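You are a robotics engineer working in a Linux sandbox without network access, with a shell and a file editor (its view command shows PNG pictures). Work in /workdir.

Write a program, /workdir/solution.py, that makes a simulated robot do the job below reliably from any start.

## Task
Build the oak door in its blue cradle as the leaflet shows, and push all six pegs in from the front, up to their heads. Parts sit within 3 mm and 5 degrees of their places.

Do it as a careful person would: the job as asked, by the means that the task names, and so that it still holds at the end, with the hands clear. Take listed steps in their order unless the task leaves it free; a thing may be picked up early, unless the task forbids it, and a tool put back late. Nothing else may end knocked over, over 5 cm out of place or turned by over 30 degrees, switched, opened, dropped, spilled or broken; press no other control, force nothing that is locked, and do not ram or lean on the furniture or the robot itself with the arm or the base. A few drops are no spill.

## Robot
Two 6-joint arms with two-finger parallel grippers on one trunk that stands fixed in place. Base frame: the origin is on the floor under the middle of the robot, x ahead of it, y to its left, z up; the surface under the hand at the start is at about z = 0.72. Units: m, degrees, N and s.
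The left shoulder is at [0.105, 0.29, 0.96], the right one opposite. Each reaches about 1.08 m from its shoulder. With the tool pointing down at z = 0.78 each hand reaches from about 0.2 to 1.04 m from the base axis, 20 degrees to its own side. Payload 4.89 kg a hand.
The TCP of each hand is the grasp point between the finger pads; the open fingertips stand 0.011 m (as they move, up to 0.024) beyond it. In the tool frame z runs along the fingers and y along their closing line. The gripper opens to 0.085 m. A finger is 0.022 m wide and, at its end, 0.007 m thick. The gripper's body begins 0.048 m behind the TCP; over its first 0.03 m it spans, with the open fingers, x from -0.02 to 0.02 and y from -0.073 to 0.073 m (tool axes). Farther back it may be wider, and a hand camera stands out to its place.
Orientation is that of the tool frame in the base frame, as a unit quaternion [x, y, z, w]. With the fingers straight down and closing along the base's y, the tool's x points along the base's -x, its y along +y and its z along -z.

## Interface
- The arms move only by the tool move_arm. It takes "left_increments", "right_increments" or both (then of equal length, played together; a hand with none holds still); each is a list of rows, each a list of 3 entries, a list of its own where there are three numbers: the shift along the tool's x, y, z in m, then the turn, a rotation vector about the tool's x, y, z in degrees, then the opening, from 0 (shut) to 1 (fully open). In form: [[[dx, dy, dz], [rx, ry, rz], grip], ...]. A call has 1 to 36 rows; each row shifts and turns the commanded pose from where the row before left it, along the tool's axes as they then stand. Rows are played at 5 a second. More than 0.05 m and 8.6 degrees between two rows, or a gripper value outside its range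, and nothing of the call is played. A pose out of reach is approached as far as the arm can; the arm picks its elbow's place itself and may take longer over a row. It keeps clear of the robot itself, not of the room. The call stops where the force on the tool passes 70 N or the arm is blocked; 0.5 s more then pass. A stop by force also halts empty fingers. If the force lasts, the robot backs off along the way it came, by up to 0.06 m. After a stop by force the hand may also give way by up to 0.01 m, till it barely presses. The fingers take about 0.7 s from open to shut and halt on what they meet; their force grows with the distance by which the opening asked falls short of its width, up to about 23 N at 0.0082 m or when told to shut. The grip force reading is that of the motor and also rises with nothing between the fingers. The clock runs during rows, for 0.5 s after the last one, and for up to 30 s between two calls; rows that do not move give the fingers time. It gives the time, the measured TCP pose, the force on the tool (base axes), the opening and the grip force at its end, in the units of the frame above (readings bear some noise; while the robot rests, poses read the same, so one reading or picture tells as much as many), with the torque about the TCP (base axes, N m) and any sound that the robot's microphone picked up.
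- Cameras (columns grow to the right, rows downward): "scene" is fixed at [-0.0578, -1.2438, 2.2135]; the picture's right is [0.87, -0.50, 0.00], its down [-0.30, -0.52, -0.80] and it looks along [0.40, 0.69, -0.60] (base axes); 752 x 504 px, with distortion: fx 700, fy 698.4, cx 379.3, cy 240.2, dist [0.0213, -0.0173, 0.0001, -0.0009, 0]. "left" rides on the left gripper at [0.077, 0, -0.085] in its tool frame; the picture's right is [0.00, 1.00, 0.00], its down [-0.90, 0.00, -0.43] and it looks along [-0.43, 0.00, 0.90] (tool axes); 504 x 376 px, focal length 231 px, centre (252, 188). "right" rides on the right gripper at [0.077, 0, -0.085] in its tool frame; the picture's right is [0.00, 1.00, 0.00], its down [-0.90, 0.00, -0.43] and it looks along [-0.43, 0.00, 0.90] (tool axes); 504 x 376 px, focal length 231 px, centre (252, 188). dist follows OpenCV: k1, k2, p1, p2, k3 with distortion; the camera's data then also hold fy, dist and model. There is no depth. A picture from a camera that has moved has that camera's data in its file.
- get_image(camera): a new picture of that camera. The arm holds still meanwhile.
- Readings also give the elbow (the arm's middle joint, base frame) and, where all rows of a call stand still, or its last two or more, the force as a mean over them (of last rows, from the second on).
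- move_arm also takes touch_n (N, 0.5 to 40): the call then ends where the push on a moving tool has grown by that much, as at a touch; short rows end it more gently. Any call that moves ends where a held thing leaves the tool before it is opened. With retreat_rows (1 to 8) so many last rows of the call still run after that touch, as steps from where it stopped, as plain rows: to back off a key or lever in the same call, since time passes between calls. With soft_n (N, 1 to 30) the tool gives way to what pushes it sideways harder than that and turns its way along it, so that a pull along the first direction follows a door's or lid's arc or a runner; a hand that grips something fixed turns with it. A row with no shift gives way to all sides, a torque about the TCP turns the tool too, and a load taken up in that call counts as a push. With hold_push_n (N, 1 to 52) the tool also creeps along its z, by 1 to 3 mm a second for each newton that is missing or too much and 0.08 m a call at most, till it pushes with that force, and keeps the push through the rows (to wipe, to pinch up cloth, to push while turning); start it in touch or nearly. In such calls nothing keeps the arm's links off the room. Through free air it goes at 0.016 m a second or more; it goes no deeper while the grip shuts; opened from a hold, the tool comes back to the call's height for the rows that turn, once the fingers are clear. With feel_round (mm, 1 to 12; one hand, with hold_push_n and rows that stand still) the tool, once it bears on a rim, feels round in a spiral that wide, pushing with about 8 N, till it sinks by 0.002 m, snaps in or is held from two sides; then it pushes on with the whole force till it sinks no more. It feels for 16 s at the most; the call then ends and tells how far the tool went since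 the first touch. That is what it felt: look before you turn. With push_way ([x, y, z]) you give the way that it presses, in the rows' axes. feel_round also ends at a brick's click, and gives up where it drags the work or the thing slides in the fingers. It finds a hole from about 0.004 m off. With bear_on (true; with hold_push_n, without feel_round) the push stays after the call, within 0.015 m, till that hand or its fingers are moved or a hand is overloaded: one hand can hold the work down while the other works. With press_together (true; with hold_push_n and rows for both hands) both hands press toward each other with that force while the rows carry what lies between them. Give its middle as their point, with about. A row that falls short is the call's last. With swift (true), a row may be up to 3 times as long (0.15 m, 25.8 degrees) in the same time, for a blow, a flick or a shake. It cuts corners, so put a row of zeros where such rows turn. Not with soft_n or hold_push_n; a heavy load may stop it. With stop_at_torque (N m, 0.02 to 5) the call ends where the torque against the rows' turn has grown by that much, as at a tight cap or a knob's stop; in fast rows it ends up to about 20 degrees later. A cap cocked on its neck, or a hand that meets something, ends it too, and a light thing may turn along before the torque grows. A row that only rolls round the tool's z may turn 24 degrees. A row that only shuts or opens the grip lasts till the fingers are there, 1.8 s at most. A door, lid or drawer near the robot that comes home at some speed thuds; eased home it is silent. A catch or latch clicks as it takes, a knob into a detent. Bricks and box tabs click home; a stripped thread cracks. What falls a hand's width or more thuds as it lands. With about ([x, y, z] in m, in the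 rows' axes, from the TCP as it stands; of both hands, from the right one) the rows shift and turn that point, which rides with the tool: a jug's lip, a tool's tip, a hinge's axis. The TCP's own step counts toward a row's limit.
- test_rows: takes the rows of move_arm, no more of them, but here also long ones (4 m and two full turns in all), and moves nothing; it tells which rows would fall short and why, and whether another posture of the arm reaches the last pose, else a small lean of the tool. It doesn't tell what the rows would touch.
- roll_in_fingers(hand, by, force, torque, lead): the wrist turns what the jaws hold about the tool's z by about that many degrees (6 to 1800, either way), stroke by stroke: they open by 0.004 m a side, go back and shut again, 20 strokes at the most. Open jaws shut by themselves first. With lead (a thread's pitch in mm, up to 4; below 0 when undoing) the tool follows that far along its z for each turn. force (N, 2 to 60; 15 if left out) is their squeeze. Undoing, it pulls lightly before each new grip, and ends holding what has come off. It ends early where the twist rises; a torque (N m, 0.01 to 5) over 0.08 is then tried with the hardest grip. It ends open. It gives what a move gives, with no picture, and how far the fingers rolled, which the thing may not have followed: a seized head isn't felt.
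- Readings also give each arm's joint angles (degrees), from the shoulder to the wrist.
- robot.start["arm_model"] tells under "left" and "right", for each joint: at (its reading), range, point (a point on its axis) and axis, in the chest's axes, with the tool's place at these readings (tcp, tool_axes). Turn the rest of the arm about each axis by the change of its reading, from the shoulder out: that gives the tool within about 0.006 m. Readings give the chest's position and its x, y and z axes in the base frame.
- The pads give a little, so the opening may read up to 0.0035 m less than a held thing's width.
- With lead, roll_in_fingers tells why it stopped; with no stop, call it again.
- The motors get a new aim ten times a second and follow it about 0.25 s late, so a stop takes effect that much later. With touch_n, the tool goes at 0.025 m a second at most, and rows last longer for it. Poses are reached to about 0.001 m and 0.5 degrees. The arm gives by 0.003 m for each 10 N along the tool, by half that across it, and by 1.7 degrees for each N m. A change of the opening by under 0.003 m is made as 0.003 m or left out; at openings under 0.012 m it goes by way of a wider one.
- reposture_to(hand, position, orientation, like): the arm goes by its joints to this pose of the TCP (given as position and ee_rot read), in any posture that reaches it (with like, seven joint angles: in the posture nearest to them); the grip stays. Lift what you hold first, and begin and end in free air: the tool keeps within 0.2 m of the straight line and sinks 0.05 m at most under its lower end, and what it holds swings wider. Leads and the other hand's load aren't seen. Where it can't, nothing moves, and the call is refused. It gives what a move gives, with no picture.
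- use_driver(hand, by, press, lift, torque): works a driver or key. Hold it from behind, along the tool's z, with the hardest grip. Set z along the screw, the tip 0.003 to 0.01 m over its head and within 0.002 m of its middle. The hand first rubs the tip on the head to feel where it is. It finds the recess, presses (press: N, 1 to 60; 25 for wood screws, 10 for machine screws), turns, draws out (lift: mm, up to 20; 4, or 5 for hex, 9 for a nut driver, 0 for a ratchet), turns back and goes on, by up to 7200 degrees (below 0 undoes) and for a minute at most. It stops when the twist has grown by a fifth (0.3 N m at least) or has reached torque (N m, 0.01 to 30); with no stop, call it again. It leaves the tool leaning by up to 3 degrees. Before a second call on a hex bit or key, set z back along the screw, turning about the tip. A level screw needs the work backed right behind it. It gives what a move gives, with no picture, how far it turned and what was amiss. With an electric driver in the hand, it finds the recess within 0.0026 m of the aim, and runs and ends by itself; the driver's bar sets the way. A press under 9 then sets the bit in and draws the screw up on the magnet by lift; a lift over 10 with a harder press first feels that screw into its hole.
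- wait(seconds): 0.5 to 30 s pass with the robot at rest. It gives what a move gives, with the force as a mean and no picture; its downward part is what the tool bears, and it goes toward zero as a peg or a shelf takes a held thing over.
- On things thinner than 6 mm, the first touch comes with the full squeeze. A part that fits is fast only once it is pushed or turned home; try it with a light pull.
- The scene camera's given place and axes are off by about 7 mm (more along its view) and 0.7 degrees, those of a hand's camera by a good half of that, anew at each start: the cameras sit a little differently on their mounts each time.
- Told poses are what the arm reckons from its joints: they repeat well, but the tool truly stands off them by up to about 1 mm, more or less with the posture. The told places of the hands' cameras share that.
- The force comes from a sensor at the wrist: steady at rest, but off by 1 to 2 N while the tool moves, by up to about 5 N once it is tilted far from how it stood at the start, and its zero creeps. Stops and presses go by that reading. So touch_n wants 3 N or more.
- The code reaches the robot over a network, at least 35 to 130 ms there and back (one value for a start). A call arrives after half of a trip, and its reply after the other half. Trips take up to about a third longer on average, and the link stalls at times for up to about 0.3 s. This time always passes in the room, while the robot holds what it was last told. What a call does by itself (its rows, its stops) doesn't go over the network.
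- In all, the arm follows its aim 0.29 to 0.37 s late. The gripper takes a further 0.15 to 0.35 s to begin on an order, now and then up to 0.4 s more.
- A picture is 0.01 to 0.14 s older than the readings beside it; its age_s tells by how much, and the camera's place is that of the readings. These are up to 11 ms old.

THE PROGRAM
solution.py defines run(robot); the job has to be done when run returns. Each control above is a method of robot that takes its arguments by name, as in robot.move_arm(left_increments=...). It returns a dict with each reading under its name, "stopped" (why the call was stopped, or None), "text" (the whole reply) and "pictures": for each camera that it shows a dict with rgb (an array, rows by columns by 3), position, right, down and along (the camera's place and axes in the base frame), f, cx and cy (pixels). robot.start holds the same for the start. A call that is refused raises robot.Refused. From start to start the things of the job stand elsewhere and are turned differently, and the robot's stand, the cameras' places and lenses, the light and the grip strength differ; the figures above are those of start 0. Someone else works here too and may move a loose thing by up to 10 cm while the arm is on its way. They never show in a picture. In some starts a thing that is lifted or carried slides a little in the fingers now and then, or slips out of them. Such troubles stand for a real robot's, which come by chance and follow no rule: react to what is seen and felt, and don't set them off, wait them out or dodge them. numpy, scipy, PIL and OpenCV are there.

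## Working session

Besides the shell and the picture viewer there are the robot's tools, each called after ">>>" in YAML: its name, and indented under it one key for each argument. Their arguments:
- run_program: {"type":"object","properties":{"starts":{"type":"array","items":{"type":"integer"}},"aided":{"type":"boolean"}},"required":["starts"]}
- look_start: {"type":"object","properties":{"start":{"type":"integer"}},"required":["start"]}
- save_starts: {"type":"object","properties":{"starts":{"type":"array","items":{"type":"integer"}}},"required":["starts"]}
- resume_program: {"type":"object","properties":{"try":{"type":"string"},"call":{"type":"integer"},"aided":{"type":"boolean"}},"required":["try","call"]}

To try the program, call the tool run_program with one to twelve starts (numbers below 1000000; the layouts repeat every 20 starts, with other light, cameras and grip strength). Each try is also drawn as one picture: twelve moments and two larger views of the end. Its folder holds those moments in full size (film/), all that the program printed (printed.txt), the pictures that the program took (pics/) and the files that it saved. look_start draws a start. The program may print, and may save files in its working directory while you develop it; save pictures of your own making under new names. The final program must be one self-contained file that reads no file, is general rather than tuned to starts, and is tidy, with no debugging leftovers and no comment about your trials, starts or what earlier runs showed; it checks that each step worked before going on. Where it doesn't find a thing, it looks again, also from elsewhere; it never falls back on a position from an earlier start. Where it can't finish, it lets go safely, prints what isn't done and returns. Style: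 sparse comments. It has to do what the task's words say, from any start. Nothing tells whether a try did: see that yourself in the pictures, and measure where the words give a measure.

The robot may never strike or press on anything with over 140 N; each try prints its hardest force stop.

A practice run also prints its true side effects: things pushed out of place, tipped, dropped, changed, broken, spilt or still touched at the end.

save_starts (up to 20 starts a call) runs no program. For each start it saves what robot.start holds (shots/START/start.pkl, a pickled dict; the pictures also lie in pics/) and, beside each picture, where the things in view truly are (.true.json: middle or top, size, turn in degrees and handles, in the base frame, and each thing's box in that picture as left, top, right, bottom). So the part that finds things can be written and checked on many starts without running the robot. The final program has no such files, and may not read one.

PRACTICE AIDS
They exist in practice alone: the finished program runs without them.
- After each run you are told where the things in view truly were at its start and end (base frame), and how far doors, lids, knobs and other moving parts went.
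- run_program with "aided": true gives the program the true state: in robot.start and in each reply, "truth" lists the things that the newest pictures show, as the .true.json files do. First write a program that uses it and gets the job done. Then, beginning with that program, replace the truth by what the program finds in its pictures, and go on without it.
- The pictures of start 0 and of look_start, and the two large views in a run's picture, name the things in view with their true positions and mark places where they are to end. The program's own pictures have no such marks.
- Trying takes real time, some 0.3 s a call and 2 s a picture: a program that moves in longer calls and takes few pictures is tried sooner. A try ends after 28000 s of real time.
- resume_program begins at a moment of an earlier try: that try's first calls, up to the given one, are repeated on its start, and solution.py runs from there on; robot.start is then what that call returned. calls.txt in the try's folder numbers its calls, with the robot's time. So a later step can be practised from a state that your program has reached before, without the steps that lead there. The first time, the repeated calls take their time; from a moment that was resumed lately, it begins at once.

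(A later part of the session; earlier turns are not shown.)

View /workdir/v/a.png

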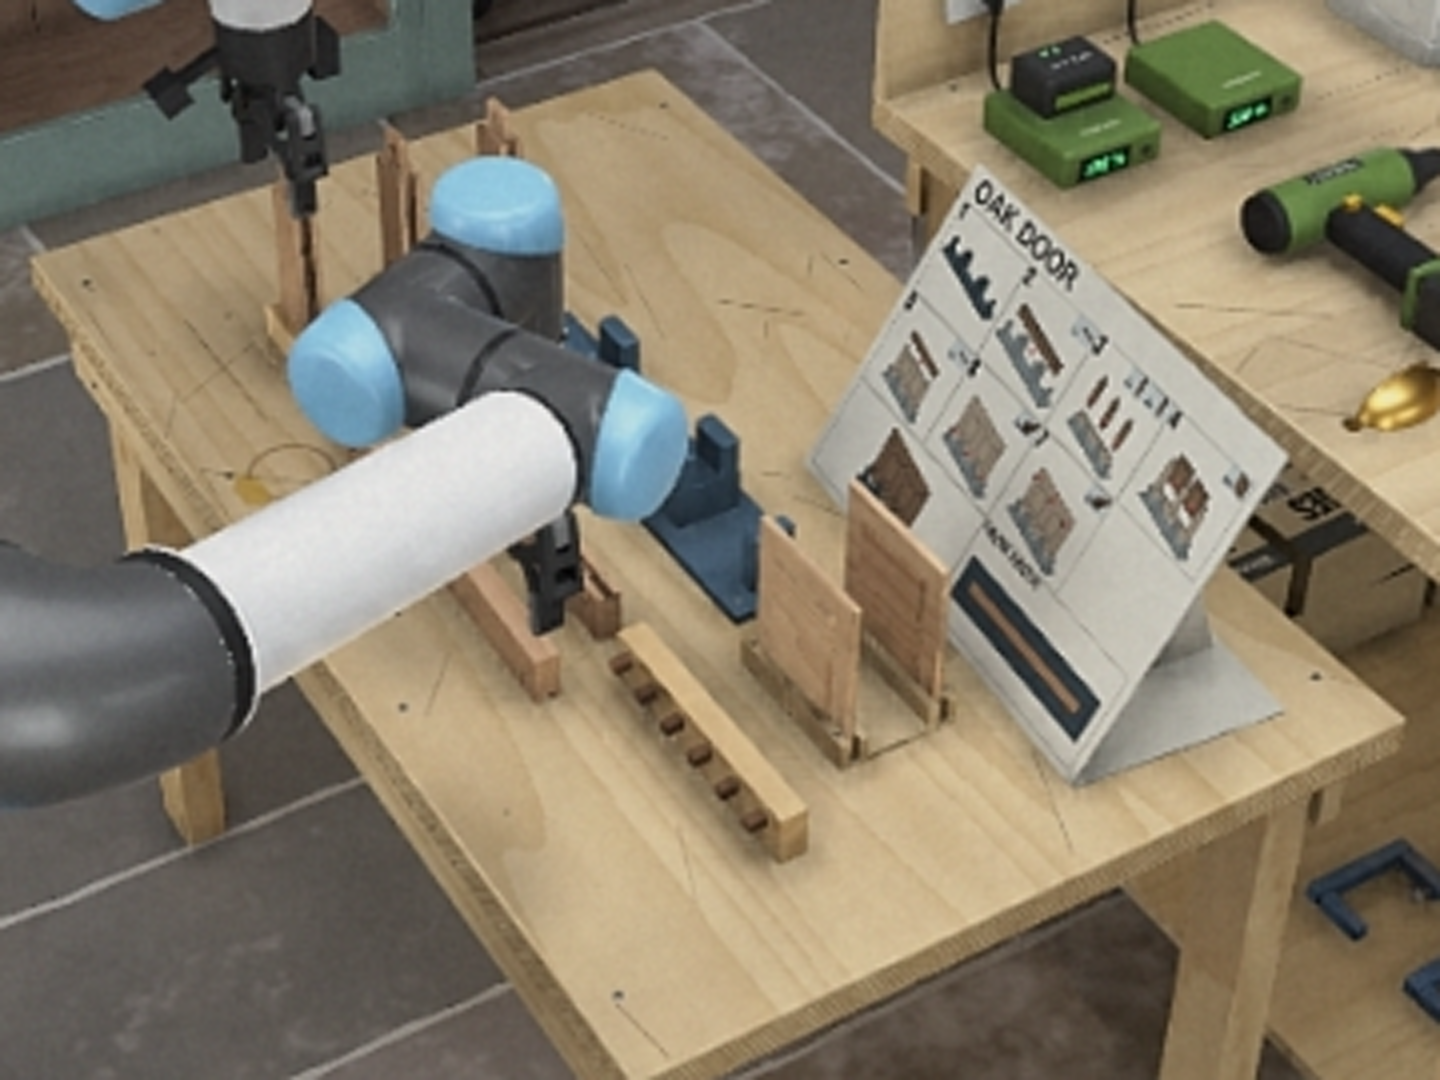

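View /workdir/v/b.png

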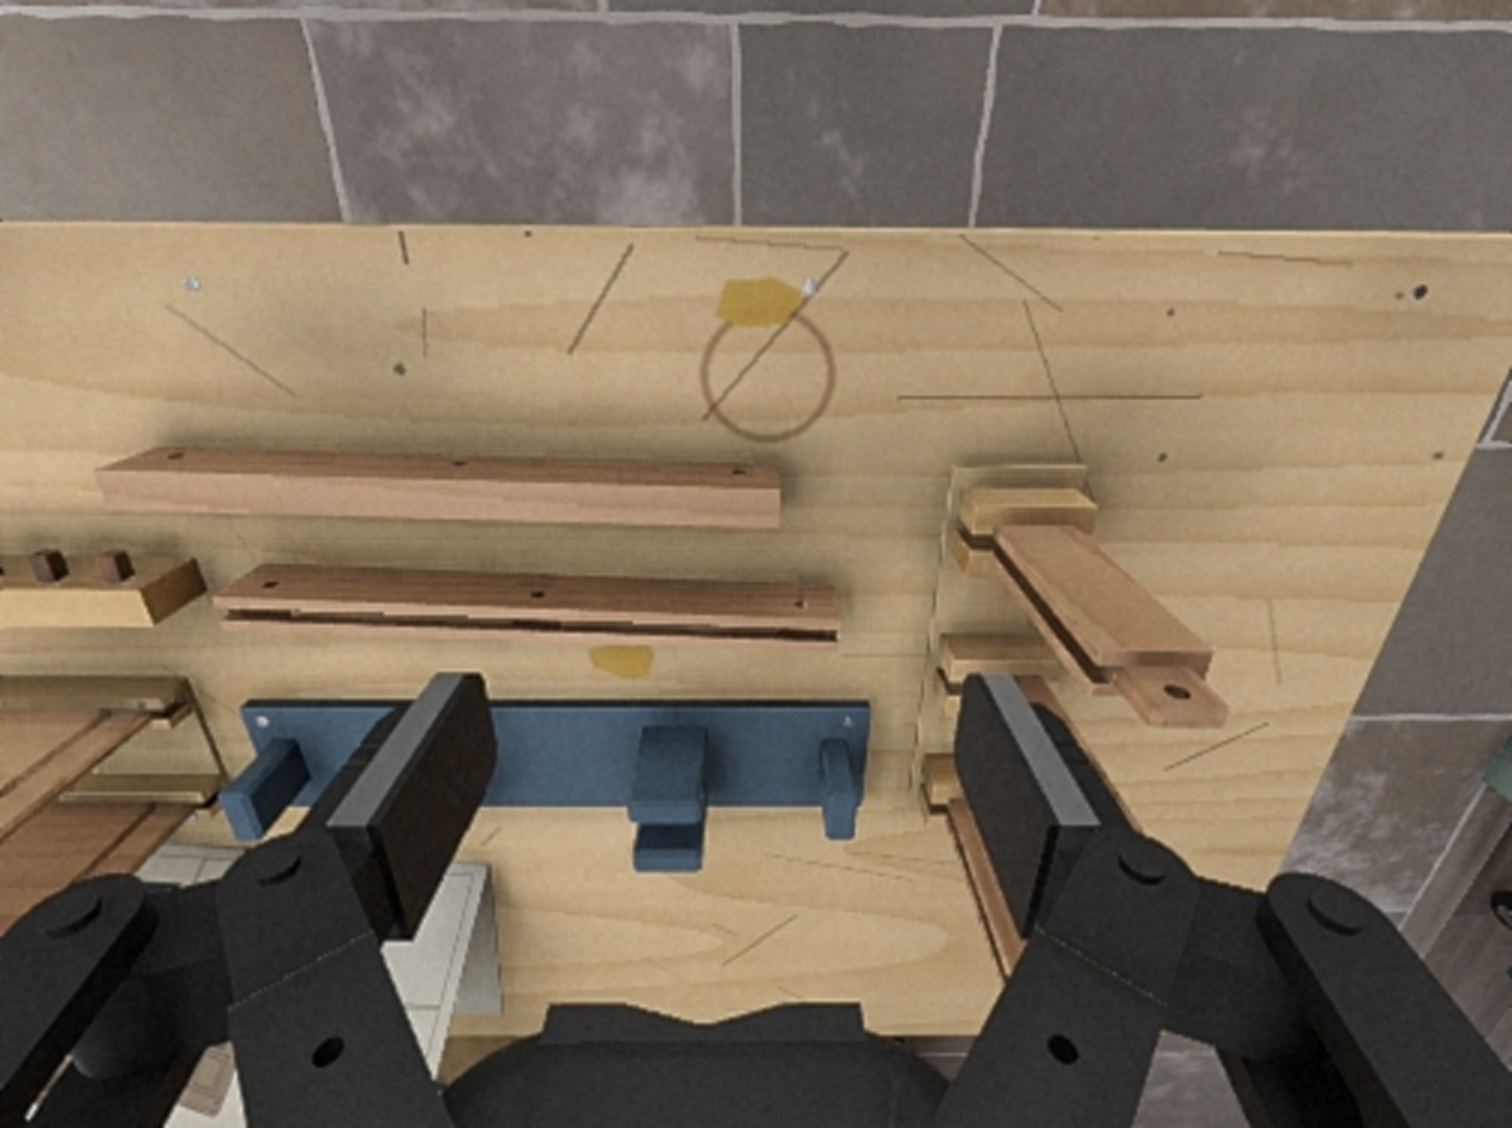

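```bash
cd /workdir; python3 -c "
import json,pickle
for s in range(20):
    T={}
    for c in ['scene','left','right']:
        for t in json.load(open(f'shots/{s}/pics/000_{c}.true.json'))['things']:
            T[(t['name'],tuple(t['centre']))]=t
    st=pickle.load(open(f'shots/{s}/start.pkl','rb'))
    print('==',s,st['left_position'],st['right_position'],st['chest position'],st['pictures']['scene']['position'],st['pictures']['scene']['f'],st['pictures']['left']['f'],st['pictures']['right']['f'],st['pictures']['left']['rgb'].shape)
    pg=0
    for k,t in sorted(T.items()):
        if 'peg' in t['name']:
            pg+=1
            if pg not in (1,6): continue
        print('  ',t['name'],t['centre'],t['size'],t['yaw'],t['tilt'],t['foot_top_z'])
"
```

```text
== 0 [0.6322, 0.4766, 1.024] [0.5589, -0.0426, 1.0358] [-0.0001, 0.0001, 0.9599] [-0.0578 -1.2438  2.2135] 700.0 231.4 231.4 (376, 504, 3)
   centre door rail [0.91, 0.64, 0.823] [0.045, 0.022, 0.19] -90.0 0 [0.728, 0.918]
   end door rail [0.71, 0.64, 0.823] [0.045, 0.022, 0.19] -90.0 0 [0.728, 0.918]
   end door rail [0.81, 0.64, 0.823] [0.045, 0.022, 0.19] -90.0 0 [0.728, 0.918]
   grooved door stile [0.683, 0.317, 0.742] [0.36, 0.022, 0.045] -91.0 180 [0.72, 0.765]
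   grooved door stile [0.76, 0.354, 0.742] [0.36, 0.022, 0.045] -92.0 0 [0.72, 0.765]
   raised door panel [0.84, 0.03, 0.798] [0.126, 0.014, 0.145] -90.0 0 [0.726, 0.871]
   raised door panel [0.92, 0.03, 0.798] [0.126, 0.014, 0.145] -90.0 0 [0.726, 0.871]
   square headed peg [0.741, -0.075, 0.753] [0.01, 0.039, 0.01] -90.0 4 [0.746, 0.759]
   square headed peg [0.741, 0.115, 0.753] [0.01, 0.039, 0.01] -90.0 4 [0.746, 0.759]
== 1 [0.6408, 0.2227, 1.0836] [0.512, -0.229, 1.0974] [0.0001, -0.0001, 0.9599] [ 0.1637 -1.0489  2.0626] 700.0 231.4 231.4 (376, 504, 3)
   centre door rail [0.86, 0.39, 0.823] [0.045, 0.022, 0.19] -90.0 0 [0.728, 0.918]
   end door rail [0.66, 0.39, 0.823] [0.045, 0.022, 0.19] -90.0 0 [0.728, 0.918]
   end door rail [0.76, 0.39, 0.823] [0.045, 0.022, 0.19] -90.0 0 [0.728, 0.918]
   grooved door stile [0.619, 0.093, 0.742] [0.36, 0.022, 0.045] -101.0 180 [0.72, 0.765]
   grooved door stile [0.738, 0.156, 0.742] [0.36, 0.022, 0.045] -104.0 0 [0.72, 0.765]
   raised door panel [0.79, -0.22, 0.798] [0.126, 0.014, 0.145] -90.0 0 [0.726, 0.871]
   raised door panel [0.87, -0.22, 0.798] [0.126, 0.014, 0.145] -90.0 0 [0.726, 0.871]
   square headed peg [0.691, -0.325, 0.753] [0.01, 0.039, 0.01] -90.0 4 [0.746, 0.759]
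   square headed peg [0.691, -0.135, 0.753] [0.01, 0.039, 0.01] -90.0 4 [0.746, 0.759]
== 2 [0.613, 0.4378, 1.0986] [0.5509, -0.1033, 1.0955] [-0.0, -0.0, 0.9602] [ 0.5435 -0.2593  1.6253] 452.9 231.4 231.4 (376, 504, 3)
   centre door rail [0.86, 0.59, 0.823] [0.045, 0.022, 0.19] -90.0 0 [0.728, 0.918]
   end door rail [0.66, 0.59, 0.823] [0.045, 0.022, 0.19] -90.0 0 [0.728, 0.918]
   end door rail [0.76, 0.59, 0.823] [0.045, 0.022, 0.19] -90.0 0 [0.728, 0.918]
   grooved door stile [0.625, 0.341, 0.742] [0.36, 0.022, 0.045] -100.0 180 [0.72, 0.765]
   grooved door stile [0.716, 0.345, 0.742] [0.36, 0.022, 0.045] -97.0 0 [0.72, 0.765]
   raised door panel [0.79, -0.02, 0.798] [0.126, 0.014, 0.145] -90.0 0 [0.726, 0.871]
   raised door panel [0.87, -0.02, 0.798] [0.126, 0.014, 0.145] -90.0 0 [0.726, 0.871]
   square headed peg [0.691, -0.125, 0.753] [0.01, 0.039, 0.01] -90.0 4 [0.746, 0.759]
   square headed peg [0.691, 0.065, 0.753] [0.01, 0.039, 0.01] -90.0 4 [0.746, 0.759]
== 3 [0.5417, 0.3602, 0.9945] [0.5884, -0.1849, 1.0628] [-0.0, -0.0001, 0.96] [0.4736 0.6643 1.6115] 532.8 231.4 231.4 (376, 504, 3)
   centre door rail [0.91, 0.54, 0.823] [0.045, 0.022, 0.19] -90.0 0 [0.728, 0.918]
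   end door rail [0.71, 0.54, 0.823] [0.045, 0.022, 0.19] -90.0 0 [0.728, 0.918]
   end door rail [0.81, 0.54, 0.823] [0.045, 0.022, 0.19] -90.0 0 [0.728, 0.918]
   grooved door stile [0.707, 0.282, 0.742] [0.36, 0.022, 0.045] -89.0 180 [0.72, 0.765]
   grooved door stile [0.799, 0.225, 0.742] [0.36, 0.022, 0.045] -98.0 0 [0.72, 0.765]
   raised door panel [0.84, -0.07, 0.798] [0.126, 0.014, 0.145] -90.0 0 [0.726, 0.871]
   raised door panel [0.92, -0.07, 0.798] [0.126, 0.014, 0.145] -90.0 0 [0.726, 0.871]
   square headed peg [0.741, -0.175, 0.753] [0.01, 0.039, 0.01] -90.0 4 [0.746, 0.759]
   square headed peg [0.741, 0.015, 0.753] [0.01, 0.039, 0.01] -90.0 4 [0.746, 0.759]
== 4 [0.5605, 0.0107, 1.0918] [0.456, -0.3856, 1.0052] [0.0, 0.0002, 0.96] [ 0.4604 -0.7495  1.5853] 498.2 231.4 231.4 (376, 504, 3)
   centre door rail [0.91, 0.14, 0.823] [0.045, 0.022, 0.19] -90.0 0 [0.728, 0.918]
   end door rail [0.71, 0.14, 0.823] [0.045, 0.022, 0.19] -90.0 0 [0.728, 0.918]
   end door rail [0.81, 0.14, 0.823] [0.045, 0.022, 0.19] -90.0 0 [0.728, 0.918]
   grooved door stile [0.677, -0.142, 0.742] [0.36, 0.022, 0.045] -85.0 180 [0.72, 0.765]
   grooved door stile [0.767, -0.119, 0.742] [0.36, 0.022, 0.045] -91.0 0 [0.72, 0.765]
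   raised door panel [0.84, -0.47, 0.798] [0.126, 0.014, 0.145] -90.0 0 [0.726, 0.871]
   raised door panel [0.92, -0.47, 0.798] [0.126, 0.014, 0.145] -90.0 0 [0.726, 0.871]
   square headed peg [0.741, -0.575, 0.753] [0.01, 0.039, 0.01] -90.0 4 [0.746, 0.759]
   square headed peg [0.741, -0.385, 0.753] [0.01, 0.039, 0.01] -90.0 4 [0.746, 0.759]
== 5 [0.5202, 0.5394, 1.0042] [0.5582, 0.0497, 1.0425] [0.0, 0.0, 0.9598] [0.0057 1.073  2.2537] 700.0 231.4 231.4 (376, 504, 3)
   centre door rail [0.76, 0.69, 0.823] [0.045, 0.022, 0.19] -90.0 0 [0.728, 0.918]
   end door rail [0.56, 0.69, 0.823] [0.045, 0.022, 0.19] -90.0 0 [0.728, 0.918]
   end door rail [0.66, 0.69, 0.823] [0.045, 0.022, 0.19] -90.0 0 [0.728, 0.918]
   grooved door stile [0.525, 0.415, 0.742] [0.36, 0.022, 0.045] -75.0 180 [0.72, 0.765]
   grooved door stile [0.617, 0.467, 0.742] [0.36, 0.022, 0.045] -91.0 0 [0.72, 0.765]
   raised door panel [0.69, 0.08, 0.798] [0.126, 0.014, 0.145] -90.0 0 [0.726, 0.871]
   raised door panel [0.77, 0.08, 0.798] [0.126, 0.014, 0.145] -90.0 0 [0.726, 0.871]
   square headed peg [0.591, -0.025, 0.753] [0.01, 0.039, 0.01] -90.0 4 [0.746, 0.759]
   square headed peg [0.591, 0.165, 0.753] [0.01, 0.039, 0.01] -90.0 4 [0.746, 0.759]
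== 6 [0.5812, 0.3668, 1.0381] [0.5334, -0.172, 1.0652] [-0.0001, 0.0, 0.9599] [ 0.4881 -0.6062  1.3985] 527.6 231.4 231.4 (376, 504, 3)
   centre door rail [0.86, 0.49, 0.823] [0.045, 0.022, 0.19] -90.0 0 [0.728, 0.918]
   end door rail [0.66, 0.49, 0.823] [0.045, 0.022, 0.19] -90.0 0 [0.728, 0.918]
   end door rail [0.76, 0.49, 0.823] [0.045, 0.022, 0.19] -90.0 0 [0.728, 0.918]
   grooved door stile [0.605, 0.212, 0.742] [0.36, 0.022, 0.045] -95.0 180 [0.72, 0.765]
   grooved door stile [0.774, 0.196, 0.742] [0.36, 0.022, 0.045] -93.0 0 [0.72, 0.765]
   raised door panel [0.79, -0.12, 0.798] [0.126, 0.014, 0.145] -90.0 0 [0.726, 0.871]
   raised door panel [0.87, -0.12, 0.798] [0.126, 0.014, 0.145] -90.0 0 [0.726, 0.871]
   square headed peg [0.691, -0.225, 0.753] [0.01, 0.039, 0.01] -90.0 4 [0.746, 0.759]
   square headed peg [0.691, -0.035, 0.753] [0.01, 0.039, 0.01] -90.0 4 [0.746, 0.759]
== 7 [0.5736, 0.3892, 1.0744] [0.5559, -0.0738, 1.0272] [-0.0001, 0.0001, 0.9599] [0.232  0.1365 2.0902] 700.0 231.4 231.4 (376, 504, 3)
   centre door rail [0.91, 0.64, 0.823] [0.045, 0.022, 0.19] -90.0 0 [0.728, 0.918]
   end door rail [0.71, 0.64, 0.823] [0.045, 0.022, 0.19] -90.0 0 [0.728, 0.918]
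   end door rail [0.81, 0.64, 0.823] [0.045, 0.022, 0.19] -90.0 0 [0.728, 0.918]
   grooved door stile [0.705, 0.324, 0.742] [0.36, 0.022, 0.045] -93.0 180 [0.72, 0.765]
   grooved door stile [0.78, 0.378, 0.742] [0.36, 0.022, 0.045] -96.0 0 [0.72, 0.765]
   raised door panel [0.84, 0.03, 0.798] [0.126, 0.014, 0.145] -90.0 0 [0.726, 0.871]
   raised door panel [0.92, 0.03, 0.798] [0.126, 0.014, 0.145] -90.0 0 [0.726, 0.871]
   square headed peg [0.741, -0.075, 0.753] [0.01, 0.039, 0.01] -90.0 4 [0.746, 0.759]
   square headed peg [0.741, 0.115, 0.753] [0.01, 0.039, 0.01] -90.0 4 [0.746, 0.759]
== 8 [0.5319, 0.4036, 1.0053] [0.5548, -0.0775, 1.0724] [-0.0001, 0.0001, 0.9598] [ 0.6075 -0.2818  1.6594] 488.9 231.4 231.4 (376, 504, 3)
   centre door rail [0.91, 0.64, 0.823] [0.045, 0.022, 0.19] -90.0 0 [0.728, 0.918]
   end door rail [0.71, 0.64, 0.823] [0.045, 0.022, 0.19] -90.0 0 [0.728, 0.918]
   end door rail [0.81, 0.64, 0.823] [0.045, 0.022, 0.19] -90.0 0 [0.728, 0.918]
   grooved door stile [0.655, 0.363, 0.742] [0.36, 0.022, 0.045] -84.0 180 [0.72, 0.765]
   grooved door stile [0.769, 0.382, 0.742] [0.36, 0.022, 0.045] -87.0 0 [0.72, 0.765]
   raised door panel [0.84, 0.03, 0.798] [0.126, 0.014, 0.145] -90.0 0 [0.726, 0.871]
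   raised door panel [0.92, 0.03, 0.798] [0.126, 0.014, 0.145] -90.0 0 [0.726, 0.871]
   square headed peg [0.741, -0.075, 0.753] [0.01, 0.039, 0.01] -90.0 4 [0.746, 0.759]
   square headed peg [0.741, 0.115, 0.753] [0.01, 0.039, 0.01] -90.0 4 [0.746, 0.759]
== 9 [0.4853, 0.4026, 1.0436] [0.5555, -0.0756, 1.047] [-0.0001, 0.0002, 0.96] [0.5685 0.9436 1.4997] 551.4 231.4 231.4 (376, 504, 3)
   centre door rail [0.91, 0.64, 0.823] [0.045, 0.022, 0.19] -90.0 0 [0.728, 0.918]
   end door rail [0.71, 0.64, 0.823] [0.045, 0.022, 0.19] -90.0 0 [0.728, 0.918]
   end door rail [0.81, 0.64, 0.823] [0.045, 0.022, 0.19] -90.0 0 [0.728, 0.918]
   grooved door stile [0.661, 0.373, 0.742] [0.36, 0.022, 0.045] -93.0 180 [0.72, 0.765]
   grooved door stile [0.789, 0.35, 0.742] [0.36, 0.022, 0.045] -98.0 0 [0.72, 0.765]
   raised door panel [0.84, 0.03, 0.798] [0.126, 0.014, 0.145] -90.0 0 [0.726, 0.871]
   raised door panel [0.92, 0.03, 0.798] [0.126, 0.014, 0.145] -90.0 0 [0.726, 0.871]
   square headed peg [0.741, -0.075, 0.753] [0.01, 0.039, 0.01] -90.0 4 [0.746, 0.759]
   square headed peg [0.741, 0.115, 0.753] [0.01, 0.039, 0.01] -90.0 4 [0.746, 0.759]
== 10 [0.501, 0.2506, 1.0759] [0.5822, -0.2105, 1.1005] [0.0001, -0.0, 0.9601] [0.4636 0.8564 1.4028] 598.4 231.4 231.4 (376, 504, 3)
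   centre door rail [0.86, 0.49, 0.823] [0.045, 0.022, 0.19] -90.0 0 [0.728, 0.918]
   end door rail [0.66, 0.49, 0.823] [0.045, 0.022, 0.19] -90.0 0 [0.728, 0.918]
   end door rail [0.76, 0.49, 0.823] [0.045, 0.022, 0.19] -90.0 0 [0.728, 0.918]
   grooved door stile [0.62, 0.151, 0.742] [0.36, 0.022, 0.045] -92.0 180 [0.72, 0.765]
   grooved door stile [0.738, 0.177, 0.742] [0.36, 0.022, 0.045] -78.0 0 [0.72, 0.765]
   raised door panel [0.79, -0.12, 0.798] [0.126, 0.014, 0.145] -90.0 0 [0.726, 0.871]
   raised door panel [0.87, -0.12, 0.798] [0.126, 0.014, 0.145] -90.0 0 [0.726, 0.871]
   square headed peg [0.691, -0.225, 0.753] [0.01, 0.039, 0.01] -90.0 4 [0.746, 0.759]
   square headed peg [0.691, -0.035, 0.753] [0.01, 0.039, 0.01] -90.0 4 [0.746, 0.759]
== 11 [0.6973, 0.4017, 1.017] [0.641, -0.0855, 1.003] [0.0001, 0.0, 0.9599] [-0.3756 -1.3613  2.0067] 700.0 231.4 231.4 (376, 504, 3)
   centre door rail [0.86, 0.59, 0.823] [0.045, 0.022, 0.19] -90.0 0 [0.728, 0.918]
   door leaflet [1.034, -0.025, 0.853] [0.42, 0.193, 0.265] -87.0 0 [0.72, 0.985]
   end door rail [0.66, 0.59, 0.823] [0.045, 0.022, 0.19] -90.0 0 [0.728, 0.918]
   end door rail [0.76, 0.59, 0.823] [0.045, 0.022, 0.19] -90.0 0 [0.728, 0.918]
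   grooved door stile [0.625, 0.219, 0.742] [0.36, 0.022, 0.045] -84.0 180 [0.72, 0.765]
   grooved door stile [0.748, 0.276, 0.742] [0.36, 0.022, 0.045] -100.0 0 [0.72, 0.765]
   raised door panel [0.79, -0.02, 0.798] [0.126, 0.014, 0.145] -90.0 0 [0.726, 0.871]
   raised door panel [0.87, -0.02, 0.798] [0.126, 0.014, 0.145] -90.0 0 [0.726, 0.871]
   square headed peg [0.691, -0.125, 0.753] [0.01, 0.039, 0.01] -90.0 4 [0.746, 0.759]
   square headed peg [0.691, 0.065, 0.753] [0.01, 0.039, 0.01] -90.0 4 [0.746, 0.759]
== 12 [0.5908, 0.5489, 1.0741] [0.5484, -0.116, 1.0569] [-0.0001, 0.0001, 0.9601] [0.2358 1.6113 1.7647] 700.0 231.4 231.4 (376, 504, 3)
   centre door rail [0.91, 0.64, 0.823] [0.045, 0.022, 0.19] -90.0 0 [0.728, 0.918]
   end door rail [0.71, 0.64, 0.823] [0.045, 0.022, 0.19] -90.0 0 [0.728, 0.918]
   end door rail [0.81, 0.64, 0.823] [0.045, 0.022, 0.19] -90.0 0 [0.728, 0.918]
   grooved door stile [0.697, 0.42, 0.742] [0.36, 0.022, 0.045] -92.0 180 [0.72, 0.765]
   grooved door stile [0.788, 0.396, 0.742] [0.36, 0.022, 0.045] -84.0 0 [0.72, 0.765]
   raised door panel [0.84, 0.03, 0.798] [0.126, 0.014, 0.145] -90.0 0 [0.726, 0.871]
   raised door panel [0.92, 0.03, 0.798] [0.126, 0.014, 0.145] -90.0 0 [0.726, 0.871]
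   square headed peg [0.741, -0.075, 0.753] [0.01, 0.039, 0.01] -90.0 4 [0.746, 0.759]
   square headed peg [0.741, 0.115, 0.753] [0.01, 0.039, 0.01] -90.0 4 [0.746, 0.759]
== 13 [0.6607, 0.2559, 0.9981] [0.5547, -0.2581, 1.0014] [-0.0001, -0.0001, 0.9601] [ 0.5481 -0.6584  1.3373] 521.8 231.4 231.4 (376, 504, 3)
   centre door rail [0.91, 0.44, 0.823] [0.045, 0.022, 0.19] -90.0 0 [0.728, 0.918]
   end door rail [0.71, 0.44, 0.823] [0.045, 0.022, 0.19] -90.0 0 [0.728, 0.918]
   end door rail [0.81, 0.44, 0.823] [0.045, 0.022, 0.19] -90.0 0 [0.728, 0.918]
   grooved door stile [0.658, 0.15, 0.742] [0.36, 0.022, 0.045] -113.0 180 [0.72, 0.765]
   grooved door stile [0.802, 0.097, 0.742] [0.36, 0.022, 0.045] -88.0 0 [0.72, 0.765]
   raised door panel [0.84, -0.17, 0.798] [0.126, 0.014, 0.145] -90.0 0 [0.726, 0.871]
   raised door panel [0.92, -0.17, 0.798] [0.126, 0.014, 0.145] -90.0 0 [0.726, 0.871]
   square headed peg [0.741, -0.275, 0.753] [0.01, 0.039, 0.01] -90.0 4 [0.746, 0.759]
   square headed peg [0.741, -0.085, 0.753] [0.01, 0.039, 0.01] -90.0 4 [0.746, 0.759]
== 14 [0.5012, 0.3742, 1.0426] [0.5595, -0.0305, 1.0365] [-0.0001, 0.0001, 0.9601] [0.3357 0.9623 1.345 ] 663.8 231.4 231.4 (376, 504, 3)
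   centre door rail [0.91, 0.64, 0.823] [0.045, 0.022, 0.19] -90.0 0 [0.728, 0.918]
   end door rail [0.71, 0.64, 0.823] [0.045, 0.022, 0.19] -90.0 0 [0.728, 0.918]
   end door rail [0.81, 0.64, 0.823] [0.045, 0.022, 0.19] -90.0 0 [0.728, 0.918]
   grooved door stile [0.751, 0.393, 0.742] [0.36, 0.022, 0.045] -91.0 0 [0.72, 0.765]
   grooved door stile [0.812, 0.309, 0.742] [0.36, 0.022, 0.045] -93.0 180 [0.72, 0.765]
   raised door panel [0.84, 0.03, 0.798] [0.126, 0.014, 0.145] -90.0 0 [0.726, 0.871]
   raised door panel [0.92, 0.03, 0.798] [0.126, 0.014, 0.145] -90.0 0 [0.726, 0.871]
   square headed peg [0.741, -0.075, 0.753] [0.01, 0.039, 0.01] -90.0 4 [0.746, 0.759]
   square headed peg [0.741, 0.115, 0.753] [0.01, 0.039, 0.01] -90.0 4 [0.746, 0.759]
== 15 [0.509, 0.2345, 1.0849] [0.5242, -0.1988, 1.0678] [-0.0, 0.0001, 0.9602] [ 0.487  -0.4708  1.6149] 469.1 231.4 231.4 (376, 504, 3)
   centre door rail [0.86, 0.39, 0.823] [0.045, 0.022, 0.19] -90.0 0 [0.728, 0.918]
   end door rail [0.66, 0.39, 0.823] [0.045, 0.022, 0.19] -90.0 0 [0.728, 0.918]
   end door rail [0.76, 0.39, 0.823] [0.045, 0.022, 0.19] -90.0 0 [0.728, 0.918]
   grooved door stile [0.612, 0.164, 0.742] [0.36, 0.022, 0.045] -84.0 180 [0.72, 0.765]
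   grooved door stile [0.692, 0.166, 0.742] [0.36, 0.022, 0.045] -87.0 0 [0.72, 0.765]
   raised door panel [0.79, -0.22, 0.798] [0.126, 0.014, 0.145] -90.0 0 [0.726, 0.871]
   raised door panel [0.87, -0.22, 0.798] [0.126, 0.014, 0.145] -90.0 0 [0.726, 0.871]
   square headed peg [0.691, -0.325, 0.753] [0.01, 0.039, 0.01] -90.0 4 [0.746, 0.759]
   square headed peg [0.691, -0.135, 0.753] [0.01, 0.039, 0.01] -90.0 4 [0.746, 0.759]
== 16 [0.514, 0.2241, 0.9996] [0.5444, -0.1332, 1.0731] [0.0, -0.0, 0.9601] [ 0.1511 -0.869   2.148 ] 700.0 231.4 231.4 (376, 504, 3)
   centre door rail [0.86, 0.49, 0.823] [0.045, 0.022, 0.19] -90.0 0 [0.728, 0.918]
   end door rail [0.66, 0.49, 0.823] [0.045, 0.022, 0.19] -90.0 0 [0.728, 0.918]
   end door rail [0.76, 0.49, 0.823] [0.045, 0.022, 0.19] -90.0 0 [0.728, 0.918]
   grooved door stile [0.672, 0.192, 0.742] [0.36, 0.022, 0.045] -94.0 180 [0.72, 0.765]
   grooved door stile [0.744, 0.236, 0.742] [0.36, 0.022, 0.045] -96.0 0 [0.72, 0.765]
   raised door panel [0.79, -0.12, 0.798] [0.126, 0.014, 0.145] -90.0 0 [0.726, 0.871]
   raised door panel [0.87, -0.12, 0.798] [0.126, 0.014, 0.145] -90.0 0 [0.726, 0.871]
   square headed peg [0.691, -0.225, 0.753] [0.01, 0.039, 0.01] -90.0 4 [0.746, 0.759]
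   square headed peg [0.691, -0.035, 0.753] [0.01, 0.039, 0.01] -90.0 4 [0.746, 0.759]
== 17 [0.5246, 0.3511, 1.0052] [0.526, -0.1925, 1.016] [0.0001, -0.0, 0.9598] [ 0.4712 -0.4858  1.5845] 507.4 231.4 231.4 (376, 504, 3)
   centre door rail [0.86, 0.49, 0.823] [0.045, 0.022, 0.19] -90.0 0 [0.728, 0.918]
   end door rail [0.66, 0.49, 0.823] [0.045, 0.022, 0.19] -90.0 0 [0.728, 0.918]
   end door rail [0.76, 0.49, 0.823] [0.045, 0.022, 0.19] -90.0 0 [0.728, 0.918]
   grooved door stile [0.617, 0.192, 0.742] [0.36, 0.022, 0.045] -81.0 180 [0.72, 0.765]
   grooved door stile [0.709, 0.236, 0.742] [0.36, 0.022, 0.045] -82.0 0 [0.72, 0.765]
   raised door panel [0.79, -0.12, 0.798] [0.126, 0.014, 0.145] -90.0 0 [0.726, 0.871]
   raised door panel [0.87, -0.12, 0.798] [0.126, 0.014, 0.145] -90.0 0 [0.726, 0.871]
   square headed peg [0.691, -0.225, 0.753] [0.01, 0.039, 0.01] -90.0 4 [0.746, 0.759]
   square headed peg [0.691, -0.035, 0.753] [0.01, 0.039, 0.01] -90.0 4 [0.746, 0.759]
== 18 [0.5526, 0.4336, 1.0597] [0.6017, -0.0329, 0.993] [0.0001, 0.0001, 0.9598] [-0.1631 -1.0737  2.2738] 700.0 231.4 231.4 (376, 504, 3)
   centre door rail [0.91, 0.64, 0.823] [0.045, 0.022, 0.19] -90.0 0 [0.728, 0.918]
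   end door rail [0.71, 0.64, 0.823] [0.045, 0.022, 0.19] -90.0 0 [0.728, 0.918]
   end door rail [0.81, 0.64, 0.823] [0.045, 0.022, 0.19] -90.0 0 [0.728, 0.918]
   grooved door stile [0.66, 0.351, 0.742] [0.36, 0.022, 0.045] -98.0 180 [0.72, 0.765]
   grooved door stile [0.783, 0.358, 0.742] [0.36, 0.022, 0.045] -81.0 0 [0.72, 0.765]
   raised door panel [0.84, 0.03, 0.798] [0.126, 0.014, 0.145] -90.0 0 [0.726, 0.871]
   raised door panel [0.92, 0.03, 0.798] [0.126, 0.014, 0.145] -90.0 0 [0.726, 0.871]
   square headed peg [0.741, -0.075, 0.753] [0.01, 0.039, 0.01] -90.0 4 [0.746, 0.759]
   square headed peg [0.741, 0.115, 0.753] [0.01, 0.039, 0.01] -90.0 4 [0.746, 0.759]
== 19 [0.5058, 0.2414, 1.09] [0.5466, -0.2434, 1.0701] [0.0001, 0.0001, 0.9601] [ 0.3772 -0.6407  1.9334] 700.0 231.4 231.4 (376, 504, 3)
   centre door rail [0.91, 0.44, 0.823] [0.045, 0.022, 0.19] -90.0 0 [0.728, 0.918]
   end door rail [0.71, 0.44, 0.823] [0.045, 0.022, 0.19] -90.0 0 [0.728, 0.918]
   end door rail [0.81, 0.44, 0.823] [0.045, 0.022, 0.19] -90.0 0 [0.728, 0.918]
   grooved door stile [0.736, 0.189, 0.742] [0.36, 0.022, 0.045] -90.0 180 [0.72, 0.765]
   grooved door stile [0.807, 0.168, 0.742] [0.36, 0.022, 0.045] -87.0 0 [0.72, 0.765]
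   raised door panel [0.84, -0.17, 0.798] [0.126, 0.014, 0.145] -90.0 0 [0.726, 0.871]
   raised door panel [0.92, -0.17, 0.798] [0.126, 0.014, 0.145] -90.0 0 [0.726, 0.871]
   square headed peg [0.741, -0.275, 0.753] [0.01, 0.039, 0.01] -90.0 4 [0.746, 0.759]
   square headed peg [0.741, -0.085, 0.753] [0.01, 0.039, 0.01] -90.0 4 [0.746, 0.759]
```

```bash
cd /workdir; python3 -c "
import cv2,numpy as np
for g in range(2):
    ims=[cv2.resize(cv2.imread(f'shots/{s}/pics/000_scene.png'),None,fx=0.8,fy=0.8,interpolation=cv2.INTER_AREA) for s in range(g*10,g*10+10)]
    ims+=[np.zeros_like(ims[0])]*2
    cv2.imwrite(f'v/sc{g}.png',np.vstack([np.hstack(ims[i*3:i*3+3]) for i in range(4)]))
"
```

```text
(no output)
```

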